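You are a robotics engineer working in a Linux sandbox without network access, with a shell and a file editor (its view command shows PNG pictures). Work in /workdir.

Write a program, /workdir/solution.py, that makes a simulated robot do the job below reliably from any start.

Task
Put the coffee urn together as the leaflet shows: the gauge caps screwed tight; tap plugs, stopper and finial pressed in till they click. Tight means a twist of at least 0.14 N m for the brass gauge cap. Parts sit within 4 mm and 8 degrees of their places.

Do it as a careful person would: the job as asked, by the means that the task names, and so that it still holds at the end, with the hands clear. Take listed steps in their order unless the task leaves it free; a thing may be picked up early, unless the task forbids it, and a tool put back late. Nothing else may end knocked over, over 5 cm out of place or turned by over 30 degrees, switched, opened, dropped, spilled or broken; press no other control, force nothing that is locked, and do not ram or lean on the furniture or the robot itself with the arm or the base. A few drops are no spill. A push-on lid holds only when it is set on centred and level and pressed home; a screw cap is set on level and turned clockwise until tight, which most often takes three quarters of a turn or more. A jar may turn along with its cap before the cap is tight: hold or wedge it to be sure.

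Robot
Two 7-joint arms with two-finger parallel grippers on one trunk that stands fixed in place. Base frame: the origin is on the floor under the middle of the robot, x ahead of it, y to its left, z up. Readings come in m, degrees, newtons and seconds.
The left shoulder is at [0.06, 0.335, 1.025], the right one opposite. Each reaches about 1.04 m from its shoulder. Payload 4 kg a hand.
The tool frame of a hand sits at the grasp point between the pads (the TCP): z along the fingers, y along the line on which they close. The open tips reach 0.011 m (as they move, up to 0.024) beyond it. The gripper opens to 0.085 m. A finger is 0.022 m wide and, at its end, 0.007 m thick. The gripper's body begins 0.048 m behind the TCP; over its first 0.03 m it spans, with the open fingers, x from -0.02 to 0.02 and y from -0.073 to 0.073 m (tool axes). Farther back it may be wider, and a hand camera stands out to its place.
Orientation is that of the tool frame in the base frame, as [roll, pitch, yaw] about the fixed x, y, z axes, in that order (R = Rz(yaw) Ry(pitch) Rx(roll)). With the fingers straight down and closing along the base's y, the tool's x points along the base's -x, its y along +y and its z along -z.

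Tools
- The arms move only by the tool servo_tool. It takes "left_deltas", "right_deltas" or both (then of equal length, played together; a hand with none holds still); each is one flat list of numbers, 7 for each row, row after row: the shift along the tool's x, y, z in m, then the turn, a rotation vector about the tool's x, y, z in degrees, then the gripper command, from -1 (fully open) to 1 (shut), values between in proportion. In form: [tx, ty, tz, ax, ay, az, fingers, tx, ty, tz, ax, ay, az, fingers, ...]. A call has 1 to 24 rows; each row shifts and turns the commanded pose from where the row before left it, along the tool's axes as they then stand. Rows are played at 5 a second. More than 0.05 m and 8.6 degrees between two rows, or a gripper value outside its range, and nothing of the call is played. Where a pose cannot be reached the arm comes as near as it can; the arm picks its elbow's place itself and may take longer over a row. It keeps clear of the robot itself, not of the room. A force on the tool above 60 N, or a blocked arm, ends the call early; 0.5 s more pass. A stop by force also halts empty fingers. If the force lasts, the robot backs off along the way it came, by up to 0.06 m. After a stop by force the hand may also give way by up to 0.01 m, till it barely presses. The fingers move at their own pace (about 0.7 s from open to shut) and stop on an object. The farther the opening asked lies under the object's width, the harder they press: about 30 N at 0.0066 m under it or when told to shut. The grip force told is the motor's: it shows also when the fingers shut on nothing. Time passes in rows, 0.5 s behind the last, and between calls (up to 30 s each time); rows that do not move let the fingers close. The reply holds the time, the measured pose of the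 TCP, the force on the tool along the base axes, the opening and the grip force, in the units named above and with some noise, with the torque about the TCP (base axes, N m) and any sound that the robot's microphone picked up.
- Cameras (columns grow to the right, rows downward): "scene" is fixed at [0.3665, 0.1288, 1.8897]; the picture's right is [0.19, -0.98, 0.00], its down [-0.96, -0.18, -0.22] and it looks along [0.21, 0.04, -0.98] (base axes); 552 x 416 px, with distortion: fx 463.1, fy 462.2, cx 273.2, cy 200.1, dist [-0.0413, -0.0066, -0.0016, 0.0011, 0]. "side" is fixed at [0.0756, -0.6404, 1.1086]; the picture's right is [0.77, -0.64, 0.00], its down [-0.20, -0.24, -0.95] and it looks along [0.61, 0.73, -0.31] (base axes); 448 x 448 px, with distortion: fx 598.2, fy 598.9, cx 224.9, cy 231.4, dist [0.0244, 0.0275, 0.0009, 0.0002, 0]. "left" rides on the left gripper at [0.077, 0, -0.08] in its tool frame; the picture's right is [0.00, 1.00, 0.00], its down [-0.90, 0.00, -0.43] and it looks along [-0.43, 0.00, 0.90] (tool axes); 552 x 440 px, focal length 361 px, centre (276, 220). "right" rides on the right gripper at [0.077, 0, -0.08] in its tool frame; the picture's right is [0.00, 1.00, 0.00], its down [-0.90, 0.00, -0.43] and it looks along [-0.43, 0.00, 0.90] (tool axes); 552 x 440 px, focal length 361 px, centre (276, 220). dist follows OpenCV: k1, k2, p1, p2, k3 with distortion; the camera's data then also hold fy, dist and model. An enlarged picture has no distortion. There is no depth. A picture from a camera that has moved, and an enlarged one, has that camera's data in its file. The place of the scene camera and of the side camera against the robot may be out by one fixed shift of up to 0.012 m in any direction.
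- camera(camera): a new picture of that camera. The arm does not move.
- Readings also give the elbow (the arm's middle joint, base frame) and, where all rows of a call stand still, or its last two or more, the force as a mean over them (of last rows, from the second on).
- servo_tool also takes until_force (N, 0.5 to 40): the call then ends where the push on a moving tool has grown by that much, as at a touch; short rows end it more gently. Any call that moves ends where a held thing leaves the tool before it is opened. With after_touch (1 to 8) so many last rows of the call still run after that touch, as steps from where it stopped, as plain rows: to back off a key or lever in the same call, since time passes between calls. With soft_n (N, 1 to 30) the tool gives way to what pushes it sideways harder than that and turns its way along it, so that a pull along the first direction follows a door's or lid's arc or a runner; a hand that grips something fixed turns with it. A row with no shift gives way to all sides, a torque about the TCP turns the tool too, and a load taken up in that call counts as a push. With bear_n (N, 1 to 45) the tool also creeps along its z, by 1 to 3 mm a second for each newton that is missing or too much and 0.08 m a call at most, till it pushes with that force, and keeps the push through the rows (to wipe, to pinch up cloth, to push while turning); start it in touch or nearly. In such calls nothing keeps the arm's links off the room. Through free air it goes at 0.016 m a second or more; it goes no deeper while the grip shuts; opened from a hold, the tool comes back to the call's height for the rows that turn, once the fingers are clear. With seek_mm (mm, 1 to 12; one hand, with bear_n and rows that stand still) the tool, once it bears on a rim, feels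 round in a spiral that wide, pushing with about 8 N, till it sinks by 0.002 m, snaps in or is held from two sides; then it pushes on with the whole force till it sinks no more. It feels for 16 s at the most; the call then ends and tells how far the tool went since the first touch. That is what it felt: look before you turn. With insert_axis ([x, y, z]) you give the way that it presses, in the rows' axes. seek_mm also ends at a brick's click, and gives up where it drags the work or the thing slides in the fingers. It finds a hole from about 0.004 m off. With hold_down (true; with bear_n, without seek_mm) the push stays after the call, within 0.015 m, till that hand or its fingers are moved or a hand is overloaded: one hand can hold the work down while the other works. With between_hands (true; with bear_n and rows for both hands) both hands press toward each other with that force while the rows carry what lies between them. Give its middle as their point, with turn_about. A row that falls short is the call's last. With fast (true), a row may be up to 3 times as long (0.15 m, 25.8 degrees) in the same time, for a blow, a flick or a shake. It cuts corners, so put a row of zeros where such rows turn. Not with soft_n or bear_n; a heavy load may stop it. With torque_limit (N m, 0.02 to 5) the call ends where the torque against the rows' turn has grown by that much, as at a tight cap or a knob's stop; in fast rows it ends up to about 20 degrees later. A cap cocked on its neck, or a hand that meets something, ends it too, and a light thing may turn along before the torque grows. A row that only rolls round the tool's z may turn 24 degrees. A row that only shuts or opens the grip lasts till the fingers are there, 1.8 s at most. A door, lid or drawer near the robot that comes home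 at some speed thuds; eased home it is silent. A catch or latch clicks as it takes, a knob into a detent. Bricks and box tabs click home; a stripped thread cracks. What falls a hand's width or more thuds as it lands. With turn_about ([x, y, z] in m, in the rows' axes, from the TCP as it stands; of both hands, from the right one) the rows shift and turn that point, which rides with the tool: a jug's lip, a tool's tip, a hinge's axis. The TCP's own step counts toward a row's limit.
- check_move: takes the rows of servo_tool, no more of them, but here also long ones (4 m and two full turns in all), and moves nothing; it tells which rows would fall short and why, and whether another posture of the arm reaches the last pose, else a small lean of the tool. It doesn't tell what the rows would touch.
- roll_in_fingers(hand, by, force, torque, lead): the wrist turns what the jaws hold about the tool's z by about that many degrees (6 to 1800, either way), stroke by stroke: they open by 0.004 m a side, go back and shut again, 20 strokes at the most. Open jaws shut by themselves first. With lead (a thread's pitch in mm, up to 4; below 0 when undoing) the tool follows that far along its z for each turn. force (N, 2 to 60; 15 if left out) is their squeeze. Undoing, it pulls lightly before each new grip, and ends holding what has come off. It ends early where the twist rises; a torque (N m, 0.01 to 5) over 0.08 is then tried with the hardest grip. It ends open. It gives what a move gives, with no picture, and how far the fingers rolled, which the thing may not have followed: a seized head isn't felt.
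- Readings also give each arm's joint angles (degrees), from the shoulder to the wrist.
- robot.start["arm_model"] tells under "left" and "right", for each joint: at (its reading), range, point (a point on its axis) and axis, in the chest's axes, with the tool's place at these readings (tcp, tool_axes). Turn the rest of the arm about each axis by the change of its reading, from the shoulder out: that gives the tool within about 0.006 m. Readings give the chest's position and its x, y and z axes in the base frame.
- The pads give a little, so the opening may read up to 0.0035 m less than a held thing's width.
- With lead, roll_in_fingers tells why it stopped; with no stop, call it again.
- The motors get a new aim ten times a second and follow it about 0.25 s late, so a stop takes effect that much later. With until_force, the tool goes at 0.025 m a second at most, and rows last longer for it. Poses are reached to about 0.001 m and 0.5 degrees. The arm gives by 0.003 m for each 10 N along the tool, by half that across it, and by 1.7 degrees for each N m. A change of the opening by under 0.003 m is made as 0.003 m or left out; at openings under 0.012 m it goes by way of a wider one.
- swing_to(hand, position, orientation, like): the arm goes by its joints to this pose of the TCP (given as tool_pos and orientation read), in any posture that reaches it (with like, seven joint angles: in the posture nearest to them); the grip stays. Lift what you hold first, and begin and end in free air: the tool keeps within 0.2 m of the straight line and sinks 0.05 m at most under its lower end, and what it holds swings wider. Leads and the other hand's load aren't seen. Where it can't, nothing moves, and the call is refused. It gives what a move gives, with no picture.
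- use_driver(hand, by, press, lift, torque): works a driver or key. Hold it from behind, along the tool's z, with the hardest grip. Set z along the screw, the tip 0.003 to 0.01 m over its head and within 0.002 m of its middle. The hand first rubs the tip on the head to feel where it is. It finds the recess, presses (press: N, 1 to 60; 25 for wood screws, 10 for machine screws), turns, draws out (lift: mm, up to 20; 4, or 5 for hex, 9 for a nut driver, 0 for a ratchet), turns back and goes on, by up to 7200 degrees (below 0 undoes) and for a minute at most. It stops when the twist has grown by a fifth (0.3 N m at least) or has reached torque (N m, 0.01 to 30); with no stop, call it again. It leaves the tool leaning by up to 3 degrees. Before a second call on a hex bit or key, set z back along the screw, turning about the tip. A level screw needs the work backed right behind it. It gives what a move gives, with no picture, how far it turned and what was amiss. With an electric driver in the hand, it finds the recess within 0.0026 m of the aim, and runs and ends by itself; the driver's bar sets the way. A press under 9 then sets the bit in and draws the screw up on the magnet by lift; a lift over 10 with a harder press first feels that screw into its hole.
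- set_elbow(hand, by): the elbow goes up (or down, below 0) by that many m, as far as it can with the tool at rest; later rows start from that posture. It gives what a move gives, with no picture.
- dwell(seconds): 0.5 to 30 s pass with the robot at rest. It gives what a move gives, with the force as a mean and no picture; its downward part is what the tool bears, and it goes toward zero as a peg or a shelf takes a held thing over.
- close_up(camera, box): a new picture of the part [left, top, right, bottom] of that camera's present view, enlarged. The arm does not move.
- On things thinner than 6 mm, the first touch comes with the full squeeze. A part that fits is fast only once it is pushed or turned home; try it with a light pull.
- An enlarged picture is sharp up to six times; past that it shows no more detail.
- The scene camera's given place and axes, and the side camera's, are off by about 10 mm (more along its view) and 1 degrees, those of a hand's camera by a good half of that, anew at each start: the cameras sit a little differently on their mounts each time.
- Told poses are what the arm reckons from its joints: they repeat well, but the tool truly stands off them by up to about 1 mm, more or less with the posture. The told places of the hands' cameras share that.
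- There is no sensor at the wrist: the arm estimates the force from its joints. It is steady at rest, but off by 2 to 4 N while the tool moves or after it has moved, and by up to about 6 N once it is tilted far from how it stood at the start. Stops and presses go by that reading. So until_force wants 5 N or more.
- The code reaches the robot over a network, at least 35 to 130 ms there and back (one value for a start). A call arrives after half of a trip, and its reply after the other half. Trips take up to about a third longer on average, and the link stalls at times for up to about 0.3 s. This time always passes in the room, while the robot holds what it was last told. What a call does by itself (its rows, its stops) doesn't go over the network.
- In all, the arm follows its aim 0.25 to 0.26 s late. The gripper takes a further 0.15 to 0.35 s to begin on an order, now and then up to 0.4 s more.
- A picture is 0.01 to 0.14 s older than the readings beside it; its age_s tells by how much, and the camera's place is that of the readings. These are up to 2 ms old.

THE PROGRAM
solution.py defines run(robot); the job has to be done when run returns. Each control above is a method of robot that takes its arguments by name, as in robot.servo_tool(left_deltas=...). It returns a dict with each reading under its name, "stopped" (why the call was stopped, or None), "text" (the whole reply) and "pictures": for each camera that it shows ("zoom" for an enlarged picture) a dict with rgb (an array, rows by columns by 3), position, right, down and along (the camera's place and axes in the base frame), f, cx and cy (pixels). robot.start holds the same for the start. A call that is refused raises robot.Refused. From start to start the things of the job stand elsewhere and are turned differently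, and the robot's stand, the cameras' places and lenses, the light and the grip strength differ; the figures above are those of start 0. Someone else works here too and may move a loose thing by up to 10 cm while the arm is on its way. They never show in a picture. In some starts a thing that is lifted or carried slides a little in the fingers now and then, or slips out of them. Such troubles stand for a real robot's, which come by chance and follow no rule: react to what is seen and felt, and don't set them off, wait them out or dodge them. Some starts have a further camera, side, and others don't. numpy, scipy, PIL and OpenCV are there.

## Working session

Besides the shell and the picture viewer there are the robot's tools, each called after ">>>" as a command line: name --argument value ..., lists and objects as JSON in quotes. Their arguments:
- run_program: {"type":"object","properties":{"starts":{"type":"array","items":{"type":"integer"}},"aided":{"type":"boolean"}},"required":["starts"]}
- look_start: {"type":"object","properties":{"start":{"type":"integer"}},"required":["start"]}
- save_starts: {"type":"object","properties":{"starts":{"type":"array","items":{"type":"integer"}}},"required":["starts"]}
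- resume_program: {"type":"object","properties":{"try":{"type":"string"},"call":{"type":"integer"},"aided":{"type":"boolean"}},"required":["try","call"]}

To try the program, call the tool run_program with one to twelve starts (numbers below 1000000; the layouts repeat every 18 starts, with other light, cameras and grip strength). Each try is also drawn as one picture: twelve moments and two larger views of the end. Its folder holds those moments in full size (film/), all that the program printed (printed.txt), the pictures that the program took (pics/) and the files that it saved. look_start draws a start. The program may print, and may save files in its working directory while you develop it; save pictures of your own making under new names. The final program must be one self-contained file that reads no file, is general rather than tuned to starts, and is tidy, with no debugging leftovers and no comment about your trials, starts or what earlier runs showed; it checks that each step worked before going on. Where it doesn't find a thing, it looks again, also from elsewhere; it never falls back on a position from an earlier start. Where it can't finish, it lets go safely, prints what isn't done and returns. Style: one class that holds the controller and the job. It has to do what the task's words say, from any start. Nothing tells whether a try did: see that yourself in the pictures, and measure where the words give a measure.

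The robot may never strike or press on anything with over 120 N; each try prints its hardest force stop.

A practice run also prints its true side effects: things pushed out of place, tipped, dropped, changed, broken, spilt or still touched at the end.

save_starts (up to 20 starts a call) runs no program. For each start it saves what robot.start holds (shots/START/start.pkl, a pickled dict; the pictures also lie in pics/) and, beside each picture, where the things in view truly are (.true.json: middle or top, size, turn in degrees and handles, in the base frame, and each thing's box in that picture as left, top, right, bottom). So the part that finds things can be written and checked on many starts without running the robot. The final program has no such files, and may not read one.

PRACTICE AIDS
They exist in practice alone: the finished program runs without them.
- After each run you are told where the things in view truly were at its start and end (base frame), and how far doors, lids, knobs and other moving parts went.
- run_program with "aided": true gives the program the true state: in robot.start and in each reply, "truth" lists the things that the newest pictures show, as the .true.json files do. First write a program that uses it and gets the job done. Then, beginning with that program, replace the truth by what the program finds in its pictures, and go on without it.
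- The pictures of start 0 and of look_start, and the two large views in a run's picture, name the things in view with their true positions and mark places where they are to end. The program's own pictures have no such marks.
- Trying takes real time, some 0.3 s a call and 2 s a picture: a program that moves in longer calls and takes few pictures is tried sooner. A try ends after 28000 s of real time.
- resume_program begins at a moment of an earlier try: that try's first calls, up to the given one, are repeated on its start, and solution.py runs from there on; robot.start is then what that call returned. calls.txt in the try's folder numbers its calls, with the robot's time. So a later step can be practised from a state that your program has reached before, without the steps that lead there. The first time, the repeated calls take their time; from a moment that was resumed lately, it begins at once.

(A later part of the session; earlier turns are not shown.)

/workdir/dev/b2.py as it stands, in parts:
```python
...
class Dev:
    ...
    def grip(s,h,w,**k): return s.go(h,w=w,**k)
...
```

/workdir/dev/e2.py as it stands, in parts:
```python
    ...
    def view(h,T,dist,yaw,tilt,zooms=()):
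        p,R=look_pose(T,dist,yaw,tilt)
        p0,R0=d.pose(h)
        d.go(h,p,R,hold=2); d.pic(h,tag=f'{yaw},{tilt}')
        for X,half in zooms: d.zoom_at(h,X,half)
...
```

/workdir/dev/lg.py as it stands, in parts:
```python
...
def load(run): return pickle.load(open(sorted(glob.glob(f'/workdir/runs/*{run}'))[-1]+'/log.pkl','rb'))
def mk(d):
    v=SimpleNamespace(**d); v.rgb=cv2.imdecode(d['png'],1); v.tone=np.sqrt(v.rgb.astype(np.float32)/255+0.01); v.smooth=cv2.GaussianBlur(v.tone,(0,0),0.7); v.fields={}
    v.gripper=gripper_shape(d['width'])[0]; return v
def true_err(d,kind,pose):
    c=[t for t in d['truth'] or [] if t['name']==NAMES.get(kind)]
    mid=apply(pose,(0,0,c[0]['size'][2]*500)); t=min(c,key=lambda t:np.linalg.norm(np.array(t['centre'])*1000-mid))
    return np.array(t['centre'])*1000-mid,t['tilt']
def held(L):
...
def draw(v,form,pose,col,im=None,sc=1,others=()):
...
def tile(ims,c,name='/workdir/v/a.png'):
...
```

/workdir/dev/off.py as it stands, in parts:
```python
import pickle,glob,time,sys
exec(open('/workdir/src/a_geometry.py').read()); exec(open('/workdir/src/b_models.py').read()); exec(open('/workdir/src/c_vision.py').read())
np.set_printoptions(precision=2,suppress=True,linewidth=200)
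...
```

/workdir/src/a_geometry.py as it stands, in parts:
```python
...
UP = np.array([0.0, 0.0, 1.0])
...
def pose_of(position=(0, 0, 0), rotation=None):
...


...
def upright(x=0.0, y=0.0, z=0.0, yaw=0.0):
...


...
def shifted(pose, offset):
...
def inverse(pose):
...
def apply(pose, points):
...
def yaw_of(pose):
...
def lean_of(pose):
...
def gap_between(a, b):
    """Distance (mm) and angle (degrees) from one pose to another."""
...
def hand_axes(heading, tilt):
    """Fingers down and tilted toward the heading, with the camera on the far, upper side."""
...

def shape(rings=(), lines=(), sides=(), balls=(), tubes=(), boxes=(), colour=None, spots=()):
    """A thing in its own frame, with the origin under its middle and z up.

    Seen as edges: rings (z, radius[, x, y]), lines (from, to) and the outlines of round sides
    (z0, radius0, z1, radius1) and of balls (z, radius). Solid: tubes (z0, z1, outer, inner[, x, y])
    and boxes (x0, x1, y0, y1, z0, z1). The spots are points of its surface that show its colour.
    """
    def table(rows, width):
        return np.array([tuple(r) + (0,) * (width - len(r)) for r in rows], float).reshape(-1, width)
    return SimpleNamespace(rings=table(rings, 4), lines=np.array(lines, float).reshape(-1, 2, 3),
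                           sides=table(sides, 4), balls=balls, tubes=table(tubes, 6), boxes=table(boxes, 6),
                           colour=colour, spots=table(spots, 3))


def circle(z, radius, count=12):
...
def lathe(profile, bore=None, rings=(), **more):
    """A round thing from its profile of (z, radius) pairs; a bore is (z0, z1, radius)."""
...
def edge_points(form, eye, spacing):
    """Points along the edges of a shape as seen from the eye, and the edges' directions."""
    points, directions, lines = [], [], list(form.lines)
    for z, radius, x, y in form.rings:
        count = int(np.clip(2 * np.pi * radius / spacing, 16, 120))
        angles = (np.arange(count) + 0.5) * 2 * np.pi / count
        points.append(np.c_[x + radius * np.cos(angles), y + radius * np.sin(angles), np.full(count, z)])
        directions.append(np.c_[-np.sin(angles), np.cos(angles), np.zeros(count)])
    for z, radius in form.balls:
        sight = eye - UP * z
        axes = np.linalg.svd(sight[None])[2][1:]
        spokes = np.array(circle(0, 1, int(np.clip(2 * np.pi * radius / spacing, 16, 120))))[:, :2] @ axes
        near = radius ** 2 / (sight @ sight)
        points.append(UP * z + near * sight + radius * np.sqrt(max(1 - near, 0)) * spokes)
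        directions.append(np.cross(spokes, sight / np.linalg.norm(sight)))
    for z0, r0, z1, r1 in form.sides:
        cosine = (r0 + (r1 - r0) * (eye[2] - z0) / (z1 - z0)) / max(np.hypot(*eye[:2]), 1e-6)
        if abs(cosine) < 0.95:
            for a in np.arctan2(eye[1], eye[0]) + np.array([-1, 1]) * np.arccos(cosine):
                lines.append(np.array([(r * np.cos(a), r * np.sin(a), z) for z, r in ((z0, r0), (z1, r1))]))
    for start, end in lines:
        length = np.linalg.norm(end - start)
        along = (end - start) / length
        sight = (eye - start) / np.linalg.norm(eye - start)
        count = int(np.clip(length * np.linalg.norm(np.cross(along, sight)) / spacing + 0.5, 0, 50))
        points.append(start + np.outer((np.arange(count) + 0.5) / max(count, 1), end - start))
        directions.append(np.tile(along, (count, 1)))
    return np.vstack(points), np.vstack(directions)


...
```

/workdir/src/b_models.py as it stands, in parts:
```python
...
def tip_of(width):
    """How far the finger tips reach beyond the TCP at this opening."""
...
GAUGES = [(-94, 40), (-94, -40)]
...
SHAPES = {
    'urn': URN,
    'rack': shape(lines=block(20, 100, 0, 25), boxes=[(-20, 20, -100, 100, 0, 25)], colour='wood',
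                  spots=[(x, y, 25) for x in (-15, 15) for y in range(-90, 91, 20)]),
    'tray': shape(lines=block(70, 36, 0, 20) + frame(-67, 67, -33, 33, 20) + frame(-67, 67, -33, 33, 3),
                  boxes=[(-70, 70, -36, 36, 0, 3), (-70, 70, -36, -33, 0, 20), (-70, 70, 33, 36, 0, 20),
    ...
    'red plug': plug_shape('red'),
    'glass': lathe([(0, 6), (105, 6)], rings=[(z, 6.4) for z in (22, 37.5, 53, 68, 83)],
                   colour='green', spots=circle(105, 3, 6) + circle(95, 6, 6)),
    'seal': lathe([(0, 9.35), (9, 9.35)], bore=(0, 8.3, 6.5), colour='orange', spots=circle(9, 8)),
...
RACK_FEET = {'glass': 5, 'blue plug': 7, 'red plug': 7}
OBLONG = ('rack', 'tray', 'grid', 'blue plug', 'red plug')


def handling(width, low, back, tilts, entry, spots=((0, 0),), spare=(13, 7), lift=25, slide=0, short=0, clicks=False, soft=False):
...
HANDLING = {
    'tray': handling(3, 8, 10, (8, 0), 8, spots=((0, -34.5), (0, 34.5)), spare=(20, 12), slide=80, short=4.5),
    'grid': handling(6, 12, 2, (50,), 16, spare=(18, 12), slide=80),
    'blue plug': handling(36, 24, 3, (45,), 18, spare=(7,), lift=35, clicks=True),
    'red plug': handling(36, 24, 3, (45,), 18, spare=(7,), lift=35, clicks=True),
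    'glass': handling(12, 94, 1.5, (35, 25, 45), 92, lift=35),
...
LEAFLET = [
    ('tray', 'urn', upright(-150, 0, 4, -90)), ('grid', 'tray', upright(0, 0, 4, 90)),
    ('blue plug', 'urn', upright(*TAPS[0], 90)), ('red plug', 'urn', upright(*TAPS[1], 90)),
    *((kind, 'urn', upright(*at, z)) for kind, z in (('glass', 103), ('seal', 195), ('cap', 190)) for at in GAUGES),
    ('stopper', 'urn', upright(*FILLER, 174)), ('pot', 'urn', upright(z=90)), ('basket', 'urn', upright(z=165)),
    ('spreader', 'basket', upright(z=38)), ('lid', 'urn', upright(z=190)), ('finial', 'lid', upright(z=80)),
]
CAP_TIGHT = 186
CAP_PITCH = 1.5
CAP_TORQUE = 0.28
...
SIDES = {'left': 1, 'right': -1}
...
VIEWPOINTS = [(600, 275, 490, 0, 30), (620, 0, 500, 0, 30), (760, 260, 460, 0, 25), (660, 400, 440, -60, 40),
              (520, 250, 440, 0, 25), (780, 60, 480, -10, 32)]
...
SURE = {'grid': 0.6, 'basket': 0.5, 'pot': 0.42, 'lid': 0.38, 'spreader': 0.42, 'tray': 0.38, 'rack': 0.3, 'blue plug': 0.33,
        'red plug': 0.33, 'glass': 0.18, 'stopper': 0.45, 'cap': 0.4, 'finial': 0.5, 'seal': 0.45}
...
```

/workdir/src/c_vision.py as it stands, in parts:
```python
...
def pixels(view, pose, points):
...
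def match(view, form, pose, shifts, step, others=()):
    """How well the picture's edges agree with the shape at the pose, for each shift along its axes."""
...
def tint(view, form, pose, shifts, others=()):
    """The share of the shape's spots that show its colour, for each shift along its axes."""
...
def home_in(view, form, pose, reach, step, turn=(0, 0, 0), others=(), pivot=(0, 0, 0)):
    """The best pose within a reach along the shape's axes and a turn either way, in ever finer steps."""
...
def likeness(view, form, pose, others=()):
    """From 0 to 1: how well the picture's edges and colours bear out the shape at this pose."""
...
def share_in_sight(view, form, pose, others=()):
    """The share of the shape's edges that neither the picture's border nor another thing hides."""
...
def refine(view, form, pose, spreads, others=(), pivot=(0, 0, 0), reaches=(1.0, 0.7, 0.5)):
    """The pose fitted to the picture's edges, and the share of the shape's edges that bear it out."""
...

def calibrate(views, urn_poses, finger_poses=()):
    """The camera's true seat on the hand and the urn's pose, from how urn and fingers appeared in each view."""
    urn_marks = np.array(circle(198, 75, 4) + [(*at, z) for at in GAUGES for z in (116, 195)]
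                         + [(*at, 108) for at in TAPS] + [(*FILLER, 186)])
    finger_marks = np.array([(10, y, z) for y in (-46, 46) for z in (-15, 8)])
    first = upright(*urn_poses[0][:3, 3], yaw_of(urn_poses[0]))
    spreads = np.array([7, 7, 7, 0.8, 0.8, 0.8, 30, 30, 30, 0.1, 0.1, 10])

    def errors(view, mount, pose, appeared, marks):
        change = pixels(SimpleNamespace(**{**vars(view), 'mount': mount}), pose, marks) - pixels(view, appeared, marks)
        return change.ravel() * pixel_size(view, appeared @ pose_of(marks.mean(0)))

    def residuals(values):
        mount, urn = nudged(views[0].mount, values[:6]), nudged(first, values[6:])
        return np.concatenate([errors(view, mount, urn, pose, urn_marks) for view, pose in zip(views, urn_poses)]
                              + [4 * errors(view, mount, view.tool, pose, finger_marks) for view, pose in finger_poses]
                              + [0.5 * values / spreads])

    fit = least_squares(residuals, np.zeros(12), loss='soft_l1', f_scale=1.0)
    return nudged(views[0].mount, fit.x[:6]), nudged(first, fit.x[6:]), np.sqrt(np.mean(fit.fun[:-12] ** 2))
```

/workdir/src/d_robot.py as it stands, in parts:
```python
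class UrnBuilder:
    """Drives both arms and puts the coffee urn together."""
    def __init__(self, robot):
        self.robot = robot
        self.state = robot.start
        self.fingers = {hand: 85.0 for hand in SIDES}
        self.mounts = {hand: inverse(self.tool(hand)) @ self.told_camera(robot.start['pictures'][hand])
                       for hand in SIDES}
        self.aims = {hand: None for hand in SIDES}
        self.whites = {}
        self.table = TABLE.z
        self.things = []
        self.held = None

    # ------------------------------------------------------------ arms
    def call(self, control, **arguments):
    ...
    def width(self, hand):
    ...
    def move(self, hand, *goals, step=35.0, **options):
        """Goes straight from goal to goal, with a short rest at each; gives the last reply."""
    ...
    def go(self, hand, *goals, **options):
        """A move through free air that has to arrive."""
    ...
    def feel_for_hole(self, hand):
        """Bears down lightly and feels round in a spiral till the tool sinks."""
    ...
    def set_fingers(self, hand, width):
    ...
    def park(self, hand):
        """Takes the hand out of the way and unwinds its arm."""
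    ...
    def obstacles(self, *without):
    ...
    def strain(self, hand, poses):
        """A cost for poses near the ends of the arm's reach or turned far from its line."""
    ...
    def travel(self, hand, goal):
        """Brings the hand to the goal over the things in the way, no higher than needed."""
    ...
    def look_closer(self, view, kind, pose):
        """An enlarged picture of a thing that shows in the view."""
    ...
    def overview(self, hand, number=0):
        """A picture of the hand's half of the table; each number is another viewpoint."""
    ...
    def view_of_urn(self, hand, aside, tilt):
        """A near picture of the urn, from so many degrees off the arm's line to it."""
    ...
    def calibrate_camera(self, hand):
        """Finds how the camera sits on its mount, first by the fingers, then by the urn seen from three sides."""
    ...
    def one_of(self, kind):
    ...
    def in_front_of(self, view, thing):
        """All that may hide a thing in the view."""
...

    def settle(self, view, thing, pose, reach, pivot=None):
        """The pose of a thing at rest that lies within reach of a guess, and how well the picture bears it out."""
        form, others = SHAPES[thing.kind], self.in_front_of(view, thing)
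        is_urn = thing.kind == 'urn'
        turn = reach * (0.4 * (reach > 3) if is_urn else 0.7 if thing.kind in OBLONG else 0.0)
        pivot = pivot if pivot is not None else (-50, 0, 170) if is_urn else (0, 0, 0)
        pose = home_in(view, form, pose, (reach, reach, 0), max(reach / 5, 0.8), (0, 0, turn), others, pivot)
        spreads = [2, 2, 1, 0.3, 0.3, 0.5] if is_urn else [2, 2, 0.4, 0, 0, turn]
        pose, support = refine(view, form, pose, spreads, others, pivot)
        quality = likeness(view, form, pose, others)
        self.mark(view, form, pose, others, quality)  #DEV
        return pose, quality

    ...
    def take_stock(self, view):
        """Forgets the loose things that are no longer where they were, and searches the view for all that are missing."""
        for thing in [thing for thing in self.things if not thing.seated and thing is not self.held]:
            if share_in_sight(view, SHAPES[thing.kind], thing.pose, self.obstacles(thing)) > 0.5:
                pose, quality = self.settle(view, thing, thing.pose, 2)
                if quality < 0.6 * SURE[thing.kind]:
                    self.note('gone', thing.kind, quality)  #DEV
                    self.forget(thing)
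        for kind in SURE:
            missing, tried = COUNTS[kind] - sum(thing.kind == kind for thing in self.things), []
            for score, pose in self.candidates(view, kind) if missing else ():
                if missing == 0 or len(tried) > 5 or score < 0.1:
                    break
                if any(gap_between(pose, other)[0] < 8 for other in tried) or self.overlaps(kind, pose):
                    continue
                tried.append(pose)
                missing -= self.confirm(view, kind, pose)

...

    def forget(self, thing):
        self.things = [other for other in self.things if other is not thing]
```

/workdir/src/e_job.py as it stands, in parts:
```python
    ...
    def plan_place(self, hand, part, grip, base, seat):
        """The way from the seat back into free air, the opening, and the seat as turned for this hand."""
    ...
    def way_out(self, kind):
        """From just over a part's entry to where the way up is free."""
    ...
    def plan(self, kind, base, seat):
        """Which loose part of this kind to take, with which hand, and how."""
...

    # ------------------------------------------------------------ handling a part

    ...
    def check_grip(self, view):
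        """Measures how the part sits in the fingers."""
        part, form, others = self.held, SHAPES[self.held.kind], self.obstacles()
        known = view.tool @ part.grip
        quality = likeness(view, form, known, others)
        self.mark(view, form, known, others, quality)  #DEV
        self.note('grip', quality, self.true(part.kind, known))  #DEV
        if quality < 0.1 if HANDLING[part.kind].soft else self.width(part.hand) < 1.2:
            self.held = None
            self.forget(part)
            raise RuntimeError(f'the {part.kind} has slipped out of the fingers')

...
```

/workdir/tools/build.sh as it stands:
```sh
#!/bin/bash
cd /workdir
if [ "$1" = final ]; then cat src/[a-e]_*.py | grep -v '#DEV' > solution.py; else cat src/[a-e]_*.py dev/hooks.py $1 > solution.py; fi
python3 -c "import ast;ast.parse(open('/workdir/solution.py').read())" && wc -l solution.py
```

```bash
cd /workdir; python3 - <<'E'
p='src/b_models.py'; s=open(p).read()
s=s.replace("""OBLONG = ('rack', 'tray', 'grid', 'blue plug', 'red plug')
""","""OBLONG = ('rack', 'tray', 'grid', 'blue plug', 'red plug')
WIDE = ('tray', 'grid', 'pot', 'basket', 'spreader', 'lid')
""")
open(p,'w').write(s)

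p='src/c_vision.py'; s=open(p).read()
s=s.replace("""def calibrate(views""","""def fit_in_fingers(view, kind, known, others):
    \"\"\"The pose of a held part that may have slid since it was known, and its likeness.\"\"\"
    form, spot = SHAPES[kind], apply(inverse(known) @ view.tool, (0, 0, 12))
    sight = spot - apply(inverse(known) @ view.tool, view.mount[:3, 3])
    sight /= np.linalg.norm(sight)
    across = np.cross(sight, (0, 1, 0))
    if kind in WIDE:
        sway = 2.0 if abs(spot[1]) > 20 else 0.3
        spreads = [2, 0.4, 2, sway, 1.5, sway]
        starts = [home_in(view, form, known, (6, 0, 7.5), 1.5, (0, 0, 0), others, spot),
                  home_in(view, form, known, (4, 0, 4), 2, (3.5 * sway, 0, 0), others, spot)]
    else:
        spreads = [2, 0.4, 2, 0.3, 0.4, 0]
        shifts = np.outer(np.arange(-7, 7.1, 0.5), across)
        scores = match(view, form, known, shifts, 1, others) * (1 + tint(view, form, known, shifts, others))
        starts = [known @ pose_of(shifts[scores.argmax()])]
    fits = [refine(view, form, pose, spreads, others, spot)[0] for pose in (known, *starts)]
    qualities = [likeness(view, form, pose, others) - 0.04 * (pose is not fits[0]) for pose in fits]
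    pose = fits[np.argmax(qualities)]
    if kind not in WIDE:  # A small part's size in the picture tells too little of its distance.
        pose = pose @ pose_of(sight * (sight @ (apply(inverse(pose) @ known, spot) - spot)))
    return pose, max(qualities)


def triangulate(first, second, form, pose, depths, others=()):
    \"\"\"The pose as fitted in the first view, moved along the line of sight to where the second bears it out best.\"\"\"
    sight = pose[:3, 3] - (first.tool @ first.mount)[:3, 3]
    trials = [shifted(pose, sight / sight[2] * depth) for depth in depths]
    fits = [refine(second, form, trial, [0.4, 0.4, 0.1, 0, 0, 0], others, reaches=(0.5,))[0] for trial in trials]
    qualities = [likeness(second, form, fit, others) for fit in fits]
    return trials[np.argmax(qualities)], max(qualities)


def calibrate(views""")
open(p,'w').write(s)
E
cat > dev/h2.py <<'E'
exec(open('/workdir/dev/lg.py').read())
import collections
rng=np.random.default_rng(0)
res=collections.defaultdict(list)
for run in sys.argv[1:]:
    L=load(run)
    for d in held(L):
        k,p=d['marks'][0][:2]; e0,t0=true_err(d,k,p)
        if np.abs(e0).max()>15 or k in WIDE: continue
        v=mk(d)
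        f,q=fit_in_fingers(v,k,p,()); e1,_=true_err(d,k,f)
        if np.abs(e0).max()>3: print(run[-7:],d['index'],k,e0,t0,'->',e1,round(lean_of(f),1),round(q,2)); continue
        s=np.array([rng.uniform(-4,4),0,rng.uniform(0,6)])
        g,q2=fit_in_fingers(v,k,p@pose_of(s),()); e2,_=true_err(d,k,g)
        res[k].append([np.hypot(*e0[:2]),abs(e0[2]),np.hypot(*e1[:2]),abs(e1[2]),np.hypot(*e2[:2]),abs(e2[2]),lean_of(f),q*10])
for k,r in res.items():
    r=np.array(r); print(f'{k:10s}',len(r),'mean',r.mean(0),'max',r.max(0)[:-1],'minq',r[:,-1].min().round(1))
E
python3 dev/h2.py 028_start0 028_start1 028_start2 032_start3 032_start5 032_start6 032_start9
```

```text
_start3 67 glass [-2.  -1.8 -3.1] 1 -> [-2.1 -2.  -3.1] 0.5 0.49
_start5 95 seal [-0.5 -0.2 -4.8] 2 -> [-0.8 -0.4 -4.7] 0.1 0.68
_start5 96 seal [-1.5  0.5 -5.1] 2 -> [-1.9  0.3 -5.1] 0.2 0.61
_start5 97 seal [-0.6  0.1 -4.7] 2 -> [-1.  -0.3 -4.6] 0.2 0.61
blue plug  21 mean [0.8 0.9 0.7 0.9 0.5 3.1 0.3 4. ] max [1.8 2.  1.6 2.  1.1 7.6 0.8] minq 2.4
red plug   21 mean [0.7 1.2 0.6 1.2 0.7 3.5 0.3 3.6] max [1.5 2.2 1.5 2.3 1.4 7.2 0.7] minq 2.0
glass      41 mean [1.3 1.1 1.1 1.1 1.3 2.9 0.4 5.6] max [2.5 2.6 6.  2.6 6.1 6.7 1. ] minq 3.4
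seal       37 mean [0.7 0.9 0.6 0.9 1.  3.4 0.3 6.6] max [1.4 2.  1.2 1.9 2.6 7.1 0.6] minq 5.1
cap        42 mean [0.8 1.  0.7 1.  0.9 3.2 0.3 6.4] max [2.3 2.1 1.7 2.1 3.4 7.7 0.8] minq 5.3
stopper    21 mean [0.7 0.7 0.7 0.7 0.8 3.3 0.3 5.5] max [1.5 1.6 1.2 1.6 2.4 5.3 0.7] minq 4.5
finial     25 mean [1.  1.  0.7 1.  0.9 3.7 0.3 5.9] max [2.1 2.3 1.4 2.3 1.7 6.2 0.8] minq 4.3
```

```bash
cd /workdir; cat > dev/h3.py <<'E'
exec(open('/workdir/dev/lg.py').read())
rows=[]
for run in sys.argv[1:]:
    for d in held(load(run)):
        k,p=d['marks'][0][:2]
        if k!='glass': continue
        v=mk(d); f,q=fit_in_fingers(v,k,p,()); e0,_=true_err(d,k,p); e1,_=true_err(d,k,f)
        c=pixels(v,p,np.array([[0,0,100.]]))[0]; sc=4
        im=cv2.resize(v.rgb[...,::-1],None,fx=sc,fy=sc,interpolation=cv2.INTER_CUBIC); im2=draw(v,SHAPES[k],f,(255,0,255),im.copy(),sc)
        x,y=(c*sc).astype(int); o=np.vstack([i[y-200:y+110,x-100:x+100] for i in(im,im2)])
        cv2.putText(o,f'{e0[:2]}{e1[:2]}',(0,15),0,.42,(0,255,255),1); rows.append((np.hypot(*e1[:2]),o))
rows.sort(key=lambda r:-r[0]); tile([r[1] for r in rows[:6]+rows[-2:]],8)
E
python3 dev/h3.py 028_start0 028_start1 028_start2 032_start3 032_start5 032_start6 032_start9
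```

```text
(no output)
```

View /workdir/v/a.png

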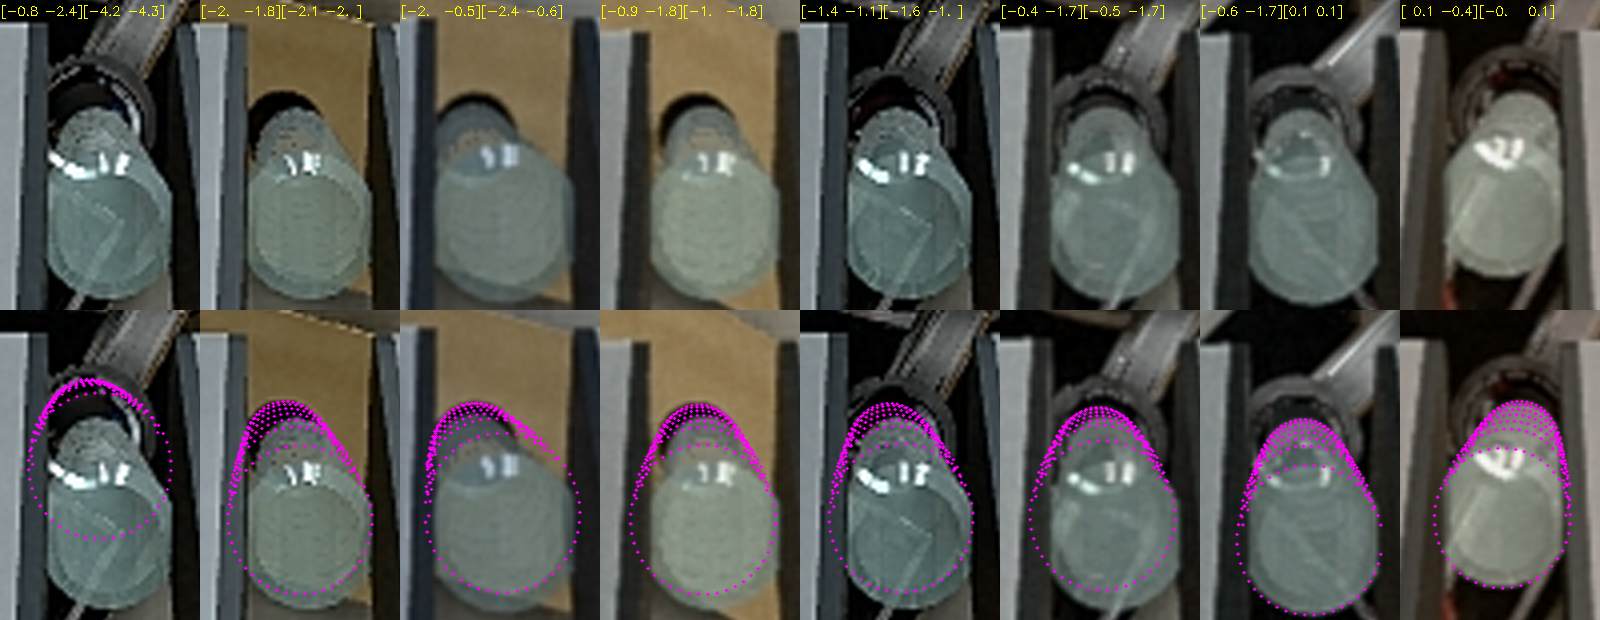

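```bash
cd /workdir; python3 - <<'E'
p='src/a_geometry.py'; s=open(p).read()
s=s.replace("def shape(rings=(), lines=(),","def shape(rings=(), bands=(), lines=(),")
s=s.replace("""    Seen as edges: rings (z, radius[, x, y]), lines (from, to) and the outlines of round sides
    (z0, radius0, z1, radius1) and of balls (z, radius).""","""    Seen as edges: rings (z, radius[, x, y]), bands (rings that show only from the side), lines (from, to)
    and the outlines of round sides (z0, radius0, z1, radius1) and of balls (z, radius).""")
s=s.replace("return SimpleNamespace(rings=table(rings, 4), lines=np.array(lines, float).reshape(-1, 2, 3),","return SimpleNamespace(rings=table(rings, 4), bands=table(bands, 4), lines=np.array(lines, float).reshape(-1, 2, 3),")
s=s.replace("    for z, radius, x, y in form.rings:","    for z, radius, x, y in [*form.rings, *(form.bands if np.hypot(*eye[:2]) > 0.3 * abs(eye[2]) else ())]:")
open(p,'w').write(s)
p='src/b_models.py'; s=open(p).read()
s=s.replace("""lathe([(0, 6), (105, 6)], rings=[(z, 6.4) for z in (22, 37.5, 53, 68, 83)],
                   colour='green', spots=circle(105, 3, 6) + circle(95, 6, 6)),""","""lathe([(0.5, 5.9), (104.3, 5.9)], bands=[(z, 6.4) for z in (22, 37.5, 53, 68, 83)],
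                   colour='green', spots=circle(105, 4.5, 8) + circle(95, 6, 6)),""")
open(p,'w').write(s)
E
python3 dev/h3.py 028_start0 028_start1 028_start2 032_start3 032_start5 032_start6 032_start9; python3 dev/h2.py 028_start0 028_start1 028_start2 032_start3 032_start5 032_start6 032_start9 | grep glass
```

```text
_start3 67 glass [-2.  -1.8 -3.1] 1 -> [-2.3 -2.  -3. ] 0.3 0.51
glass      41 mean [1.3 1.1 0.9 1.1 0.9 3.  0.4 6. ] max [2.5 2.6 2.3 2.6 2.3 6.7 1. ] minq 3.3
```

View /workdir/v/a.png

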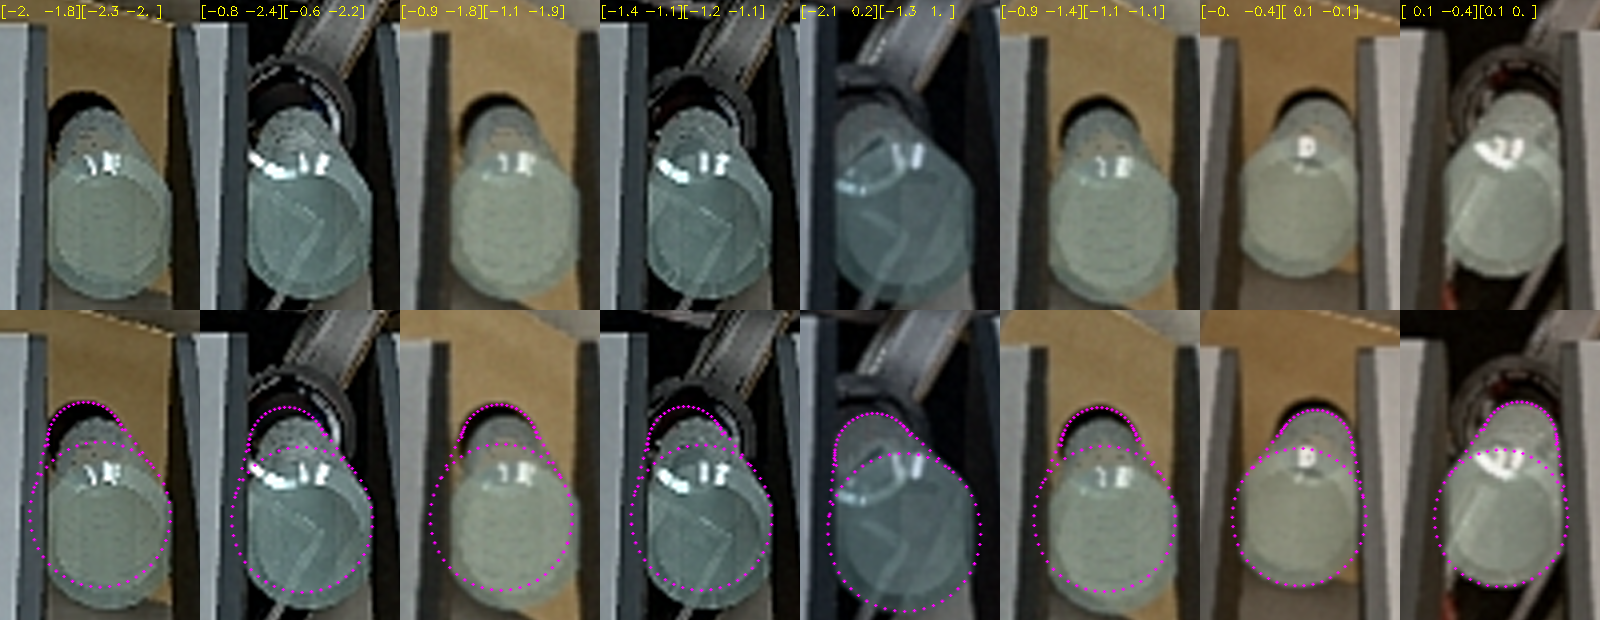

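```bash
cd /workdir; sed -i 's/lathe(\[(0.5, 5.9), (104.3, 5.9)\], bands/lathe([(0.5, 5.9), (104, 5.9)], rings=[(105, 4.9)], bands/' src/b_models.py; python3 dev/h2.py 028_start0 028_start1 028_start2 032_start3 032_start5 032_start6 032_start9 | grep glass
python3 - <<'E'
p='src/e_job.py'; s=open(p).read()
a=s.index("    # ------------------------------------------------------------ handling a part")
s=s[:a]+'''    # ------------------------------------------------------------ taking a part

    def loose(self, kind):
        return [thing for thing in self.things if thing.kind == kind and not thing.seated]

    def find(self, kind):
        """Makes sure that a loose part of this kind is known and still there, looking from more places if need be."""
        side = self.loose(kind)[0].pose[1, 3] if self.loose(kind) else self.last_seen[kind]
        hands = sorted(SIDES, key=lambda hand: -SIDES[hand] * (side - 110))
        for numbers in (range(2), range(2, len(VIEWPOINTS))):
            for hand in hands:
                for number in numbers:
                    self.take_stock(self.overview(hand, number))
                    if self.loose(kind):
                        return
        raise RuntimeError(f'the {kind} is not to be seen')

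    def pick(self, plan):
        hand, part, how = plan.hand, plan.part, HANDLING[plan.part.kind]
        self.note('pick', part.kind, hand, plan.cost, plan.opening, yaw_of(plan.pose), lean_of(plan.grip))  #DEV
        self.fingers[hand] = plan.opening
        self.travel(hand, plan.way[-1])
        pose, quality = self.settle(self.look(hand), part, plan.pose, 5)
        self.note('before', pose[:3, 3] - plan.pose[:3, 3], quality, self.true(part.kind, pose))  #DEV
        if quality < 0.6 * SURE[part.kind]:
            self.forget(part)
            raise RuntimeError(f'the {part.kind} is no longer where it was')
        part.pose = pose
        way = [pose @ inverse(plan.pose) @ step for step in plan.way]
        self.go(hand, way[1], step=15)
        blocked = self.move(hand, way[0], step=10, until_force=8)['stopped']
        grasp = self.tool(hand)
        if not blocked:
            self.set_fingers(hand, how.width - 2.3 if how.soft else 0)
        if blocked or not how.soft and abs(self.width(hand) - how.width + 0.3) > 2.2:
            self.set_fingers(hand, plan.opening)
            self.move(hand, *way[1:], step=12)
            self.forget(part)
            raise RuntimeError(f'the fingers did not get round the {part.kind}')
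        part.grip, part.hand, part.opening = inverse(grasp) @ pose, hand, plan.opening
        part.grip[1, 3] = inverse(plan.grip)[1, 3]
        self.held = part
        self.go(hand, *way[1:], step=12)
        self.check_grip(self.look(hand))

    def check_grip(self, view):
        """Makes sure that the part is still in the fingers, and measures how it sits there."""
        part = self.held
        known = view.tool @ part.grip
        pose, quality = fit_in_fingers(view, part.kind, known, self.obstacles())
        self.mark(view, SHAPES[part.kind], known, self.obstacles(), 0)  #DEV
        self.note('grip', quality, self.true(part.kind, pose))  #DEV
        if gap_between(known, pose)[0] > 2: self.note('slid', (inverse(known) @ pose)[:3, 3], gap_between(known, pose)[1])  #DEV
        if quality < 0.2 if HANDLING[part.kind].soft else self.width(part.hand) < 1.2:
            self.held = None
            self.last_seen[part.kind] = known[1, 3]
            self.forget(part)
            raise RuntimeError(f'the {part.kind} has slipped out of the fingers')
        if quality > 0.3:
            part.grip = inverse(view.tool) @ pose

    # ------------------------------------------------------------ putting it in

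    def check_base(self, view, base, seat):
        """Measures anew the thing that a part goes on; what sits on the urn goes along with it."""
        if share_in_sight(view, SHAPES[base.kind], base.pose, self.in_front_of(view, base)) < 0.22:
            return
        pose, quality = self.settle(view, base, base.pose, 3, seat[:3, 3], by_colour=False)
        self.note('base', base.kind, apply(pose, seat[:3, 3]) - apply(base.pose, seat[:3, 3]), yaw_of(pose), quality)  #DEV
        if quality < 0.25:
            raise RuntimeError(f'the {base.kind} is not to be seen where it was')
        self.carry_along(base, pose)

    def place(self, base, seat):
        """Brings the held part into its seat on the base and lets it go."""
        part, hand, how = self.held, self.held.hand, HANDLING[self.held.kind]
        cost, *plan = self.plan_place(hand, part, inverse(part.grip), base, seat)
        if cost == np.inf:
            raise RuntimeError(f'there is no room to put the {part.kind} in as it is held')
        way, opening, seat = plan

        def above(height, aside=(0, 0, 0)):
            home = base.pose @ seat
            home = upright(*home[:3, 3] - how.short * base.pose[:3, 0], yaw_of(home))
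            return shifted(home, UP * height + aside) @ inverse(part.grip)

        def look():
            view = self.look(hand)
            self.check_grip(view)
            self.check_base(view, base, seat)

        self.note('place', cost, yaw_of(seat))  #DEV
        if part.kind == 'tray':
            self.check_base(self.view_of_urn(hand, 15, 40), base, seat)
        self.travel(hand, way[-1])
        look()
        if how.slide:
            self.go(hand, above(how.entry + 6, self.way_out(part.kind)), step=10)
        for aside in TRIES_ASIDE:
            self.move(hand, above(how.entry + 6, aside), step=10, until_force=10)
            look()
            self.go(hand, above(how.entry + 4, aside))
            if self.insert(part, above(0, aside)):
                break
        else:
            self.move(hand, above(how.entry + 6), above(how.entry + 6, self.way_out(part.kind)), step=10)
            raise RuntimeError(f'the {part.kind} does not go into its seat')
        if how.short:
            self.move(hand, shifted(self.tool(hand), (how.short - 1) * base.pose[:3, 0]), step=2)
        self.set_fingers(hand, opening)
        part.pose, part.seated, self.held = base.pose @ seat, True, None
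        self.leave(hand, part.kind)

    def insert(self, part, home):
        """Lowers the tool from just over the part's guides to its home pose; tells whether the part went in."""
        hand, how = part.hand, HANDLING[part.kind]

        def height():
            return self.tool(hand)[2, 3] - home[2, 3]

        for _ in range(3):
            for level in [level for level in (how.entry - 8, 17) if 2 < level < min(how.entry, height()) - 5] + [-1.5]:
                if self.move(hand, shifted(home, UP * level), step=8, until_force=8)['stopped']:
                    break
            self.note('height', height(), self.true(part.kind, self.tool(hand) @ part.grip))  #DEV
            before = height()
            if before < (7 if how.clicks else 3) or how.soft or part.kind == 'glass' and before > 85:
                break
            self.feel_for_hole(hand)
            if height() > before - 1.5:
                break
            home[:2, 3] = self.tool(hand)[:2, 3]
        # A part that has slid down in the fingers arrives early.
        done = height() < (3.5 if part.kind in WIDE else min(how.entry - 1, 12))
        if done and how.clicks:
            done = any('snap' in self.move(hand, shifted(home, -UP * 28), step=4, until_force=force)['text']
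                       for force in (22, 36))
        if self.aims[hand] is not None:
            self.move(hand, self.tool(hand), step=8)
        return done

    def leave(self, hand, kind):
        """Draws the opened fingers off a part in its seat."""
        lifted = shifted(self.tool(hand), UP * 24)
        self.go(hand, lifted, shifted(lifted, self.way_out(kind)), step=12)

    def inspect(self, hand, part):
        """Measures from two viewpoints how far a part lies beside and above the seat where it should be."""
        first = self.look(hand)
        pose, quality = self.settle(first, part, part.pose, 3)
        tool = self.tool(hand)
        self.go(hand, shifted(tool, UP * 15), shifted(tool, UP * 15 + 110 * np.cross(tool[:3, 1], UP)))
        second = self.look(hand)
        pose, support = triangulate(first, second, SHAPES[part.kind], pose, np.arange(-3, 13), self.obstacles(part))
        self.mark(second, SHAPES[part.kind], pose, self.obstacles(part), support)  #DEV
        self.note('seated', part.kind, pose[:3, 3] - part.pose[:3, 3], quality, support, self.true(part.kind, pose, True))  #DEV
        return pose, min(quality, support)

    def check_seat(self, part):
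        """Makes sure that a part that was let go sits as it should; if not, it counts as loose again."""
        if part.kind == 'grid':
            form, view = SHAPES['grid'], self.look(part.hand)
            if tint(view, form, part.pose, np.zeros((1, 3)), self.obstacles(part))[0] > 0.7:
                return
        elif part.kind == 'tray':
            view = self.view_of_urn(part.hand, 15, 40)
            part.pose, quality = self.settle(view, part, part.pose, 3)
            self.note('seated', part.kind, (inverse(self.one_of('urn').pose) @ part.pose)[:3, 3], quality, self.true(part.kind, part.pose, True))  #DEV
            return
        else:
            pose, quality = self.inspect(part.hand, part)
            part.pose[:2, 3] = pose[:2, 3]
            if quality > 0.15:
                return
        self.forget(part)
        raise RuntimeError(f'the {part.kind} does not sit as it should')

    def tighten(self, cap):
        """Screws a cap that rests on its neck down until the twist rises."""
        urn = self.one_of('urn')
        tips = shifted(cap.pose, UP * (14 + tip_of(28)))[:3, 3]
        options = [(self.strain(hand, [pose_of(tips, hand_axes(0, 0))]), hand) for hand in SIDES]
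        hand = min(options)[1]
        self.fingers[hand] = 40
        self.travel(hand, pose_of(tips + UP * 40, hand_axes(0, 0)))
        view = self.look(hand)
        self.check_base(view, urn, inverse(urn.pose) @ cap.pose)
        neck = min((apply(urn.pose, (*at, 204 + tip_of(28))) for at in GAUGES), key=lambda p: np.linalg.norm(p - tips))
        self.go(hand, pose_of(neck + UP * 20, hand_axes(0, 0)), step=15)
        self.go(hand, pose_of(neck, hand_axes(0, 0)), step=10, until_force=8)
        for _ in range(4):
            reply = self.call('roll_in_fingers', hand=hand, by=1500, force=20, torque=CAP_TORQUE, lead=CAP_PITCH)
            self.trace(hand, None, reply)  #DEV
            if 'rose to the torque' in reply['text']:
                break
        else:
            raise RuntimeError('a gauge cap does not get tight')
        self.set_fingers(hand, 42)
        self.leave(hand, 'cap')
        cap.pose = shifted(cap.pose, UP * (CAP_TIGHT - 190))

    # ------------------------------------------------------------ the job

    def put_in(self, kind, base, seat):
        for _ in range(5):
            try:
                if self.held:
                    self.check_grip(self.look(self.held.hand))
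                else:
                    self.find(kind)
                    self.pick(self.plan(kind, base, seat))
                part = self.held
                self.place(base, seat)
                self.check_seat(part)
                return part
            except RuntimeError as trouble:
                print(f'{kind}: {trouble}')
                last = trouble
        raise last

    def build(self):
        for hand in SIDES:
            self.park(hand)
        for hand in SIDES:
            self.calibrate_camera(hand)
            self.take_stock(self.overview(hand))
        for kind, base, seat in LEAFLET:
            part = self.put_in(kind, self.one_of(base), seat)
            if kind == 'cap':
                self.tighten(part)
        for hand in SIDES:
            self.park(hand)


def run(robot):
    UrnBuilder(robot).build()
'''
open(p,'w').write(s)
p='src/d_robot.py'; s=open(p).read()
s=s.replace("""        self.things = []
""","""        self.things = []
        self.last_seen = dict.fromkeys(SHAPES, 110.0)
""")
s=s.replace("def settle(self, view, thing, pose, reach, pivot=None):","def settle(self, view, thing, pose, reach, pivot=None, by_colour=True):")
s=s.replace("""        form, others = SHAPES[thing.kind], self.in_front_of(view, thing)
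""","""        form, others = SHAPES[thing.kind], self.in_front_of(view, thing)
        if not by_colour:
            form = SimpleNamespace(**{**vars(form), 'spots': form.spots[:0]})
""")
s=s.replace("""    def forget(self, thing):
""","""    def carry_along(self, base, pose):
        \"\"\"Enters a thing's new pose; what sits on the urn goes along with it.\"\"\"
        change = pose @ inverse(base.pose)
        for thing in [thing for thing in self.things if thing.seated] if base.kind == 'urn' else [base]:
            thing.pose = change @ thing.pose

    def forget(self, thing):
        if thing is not self.held:
            self.last_seen[thing.kind] = thing.pose[1, 3]
""")
s=s.replace("""                if quality < 0.6 * SURE[thing.kind]:
                    self.note('gone'""","""                if quality < 0.6 * SURE[thing.kind]:
                    pose, quality = self.settle(self.look_closer(view, thing.kind, thing.pose), thing, thing.pose, 3)
                if quality < 0.6 * SURE[thing.kind]:
                    self.note('gone'""")
s=s.replace("self.mark(view, form, pose, others, quality)  #DEV","self.mark(view, SHAPES[thing.kind], pose, others, quality)  #DEV")
open(p,'w').write(s)
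p='src/e_job.py'; s=open(p).read()
s=s.replace("""            self.held = None
            self.last_seen[part.kind] = known[1, 3]
            self.forget(part)""","""            part.pose, self.held = known, None
            self.forget(part)""")
open(p,'w').write(s)
p='src/d_robot.py'; s=open(p).read()
s=s.replace("""        if thing is not self.held:
            self.last_seen[thing.kind] = thing.pose[1, 3]
""","""        self.last_seen[thing.kind] = thing.pose[1, 3]
""")
open(p,'w').write(s)
p='src/b_models.py'; s=open(p).read()
s=s.replace("CAP_TIGHT = 186","TRIES_ASIDE = [(0, 0, 0), (0, 0, 0), (-2, 0, 0), (2, 0, 0), (0, 2, 0), (0, -2, 0)]\nCAP_TIGHT = 186")
open(p,'w').write(s)
E
tools/build.sh
```

```text
_start3 67 glass [-2.  -1.8 -3.1] 1 -> [-2.1 -2.  -3.1] 0.4 0.46
glass      41 mean [1.3 1.1 1.  1.1 1.  3.  0.4 4.7] max [2.5 2.6 2.3 2.6 3.4 6.7 1.2] minq 2.8
1277 solution.py
```

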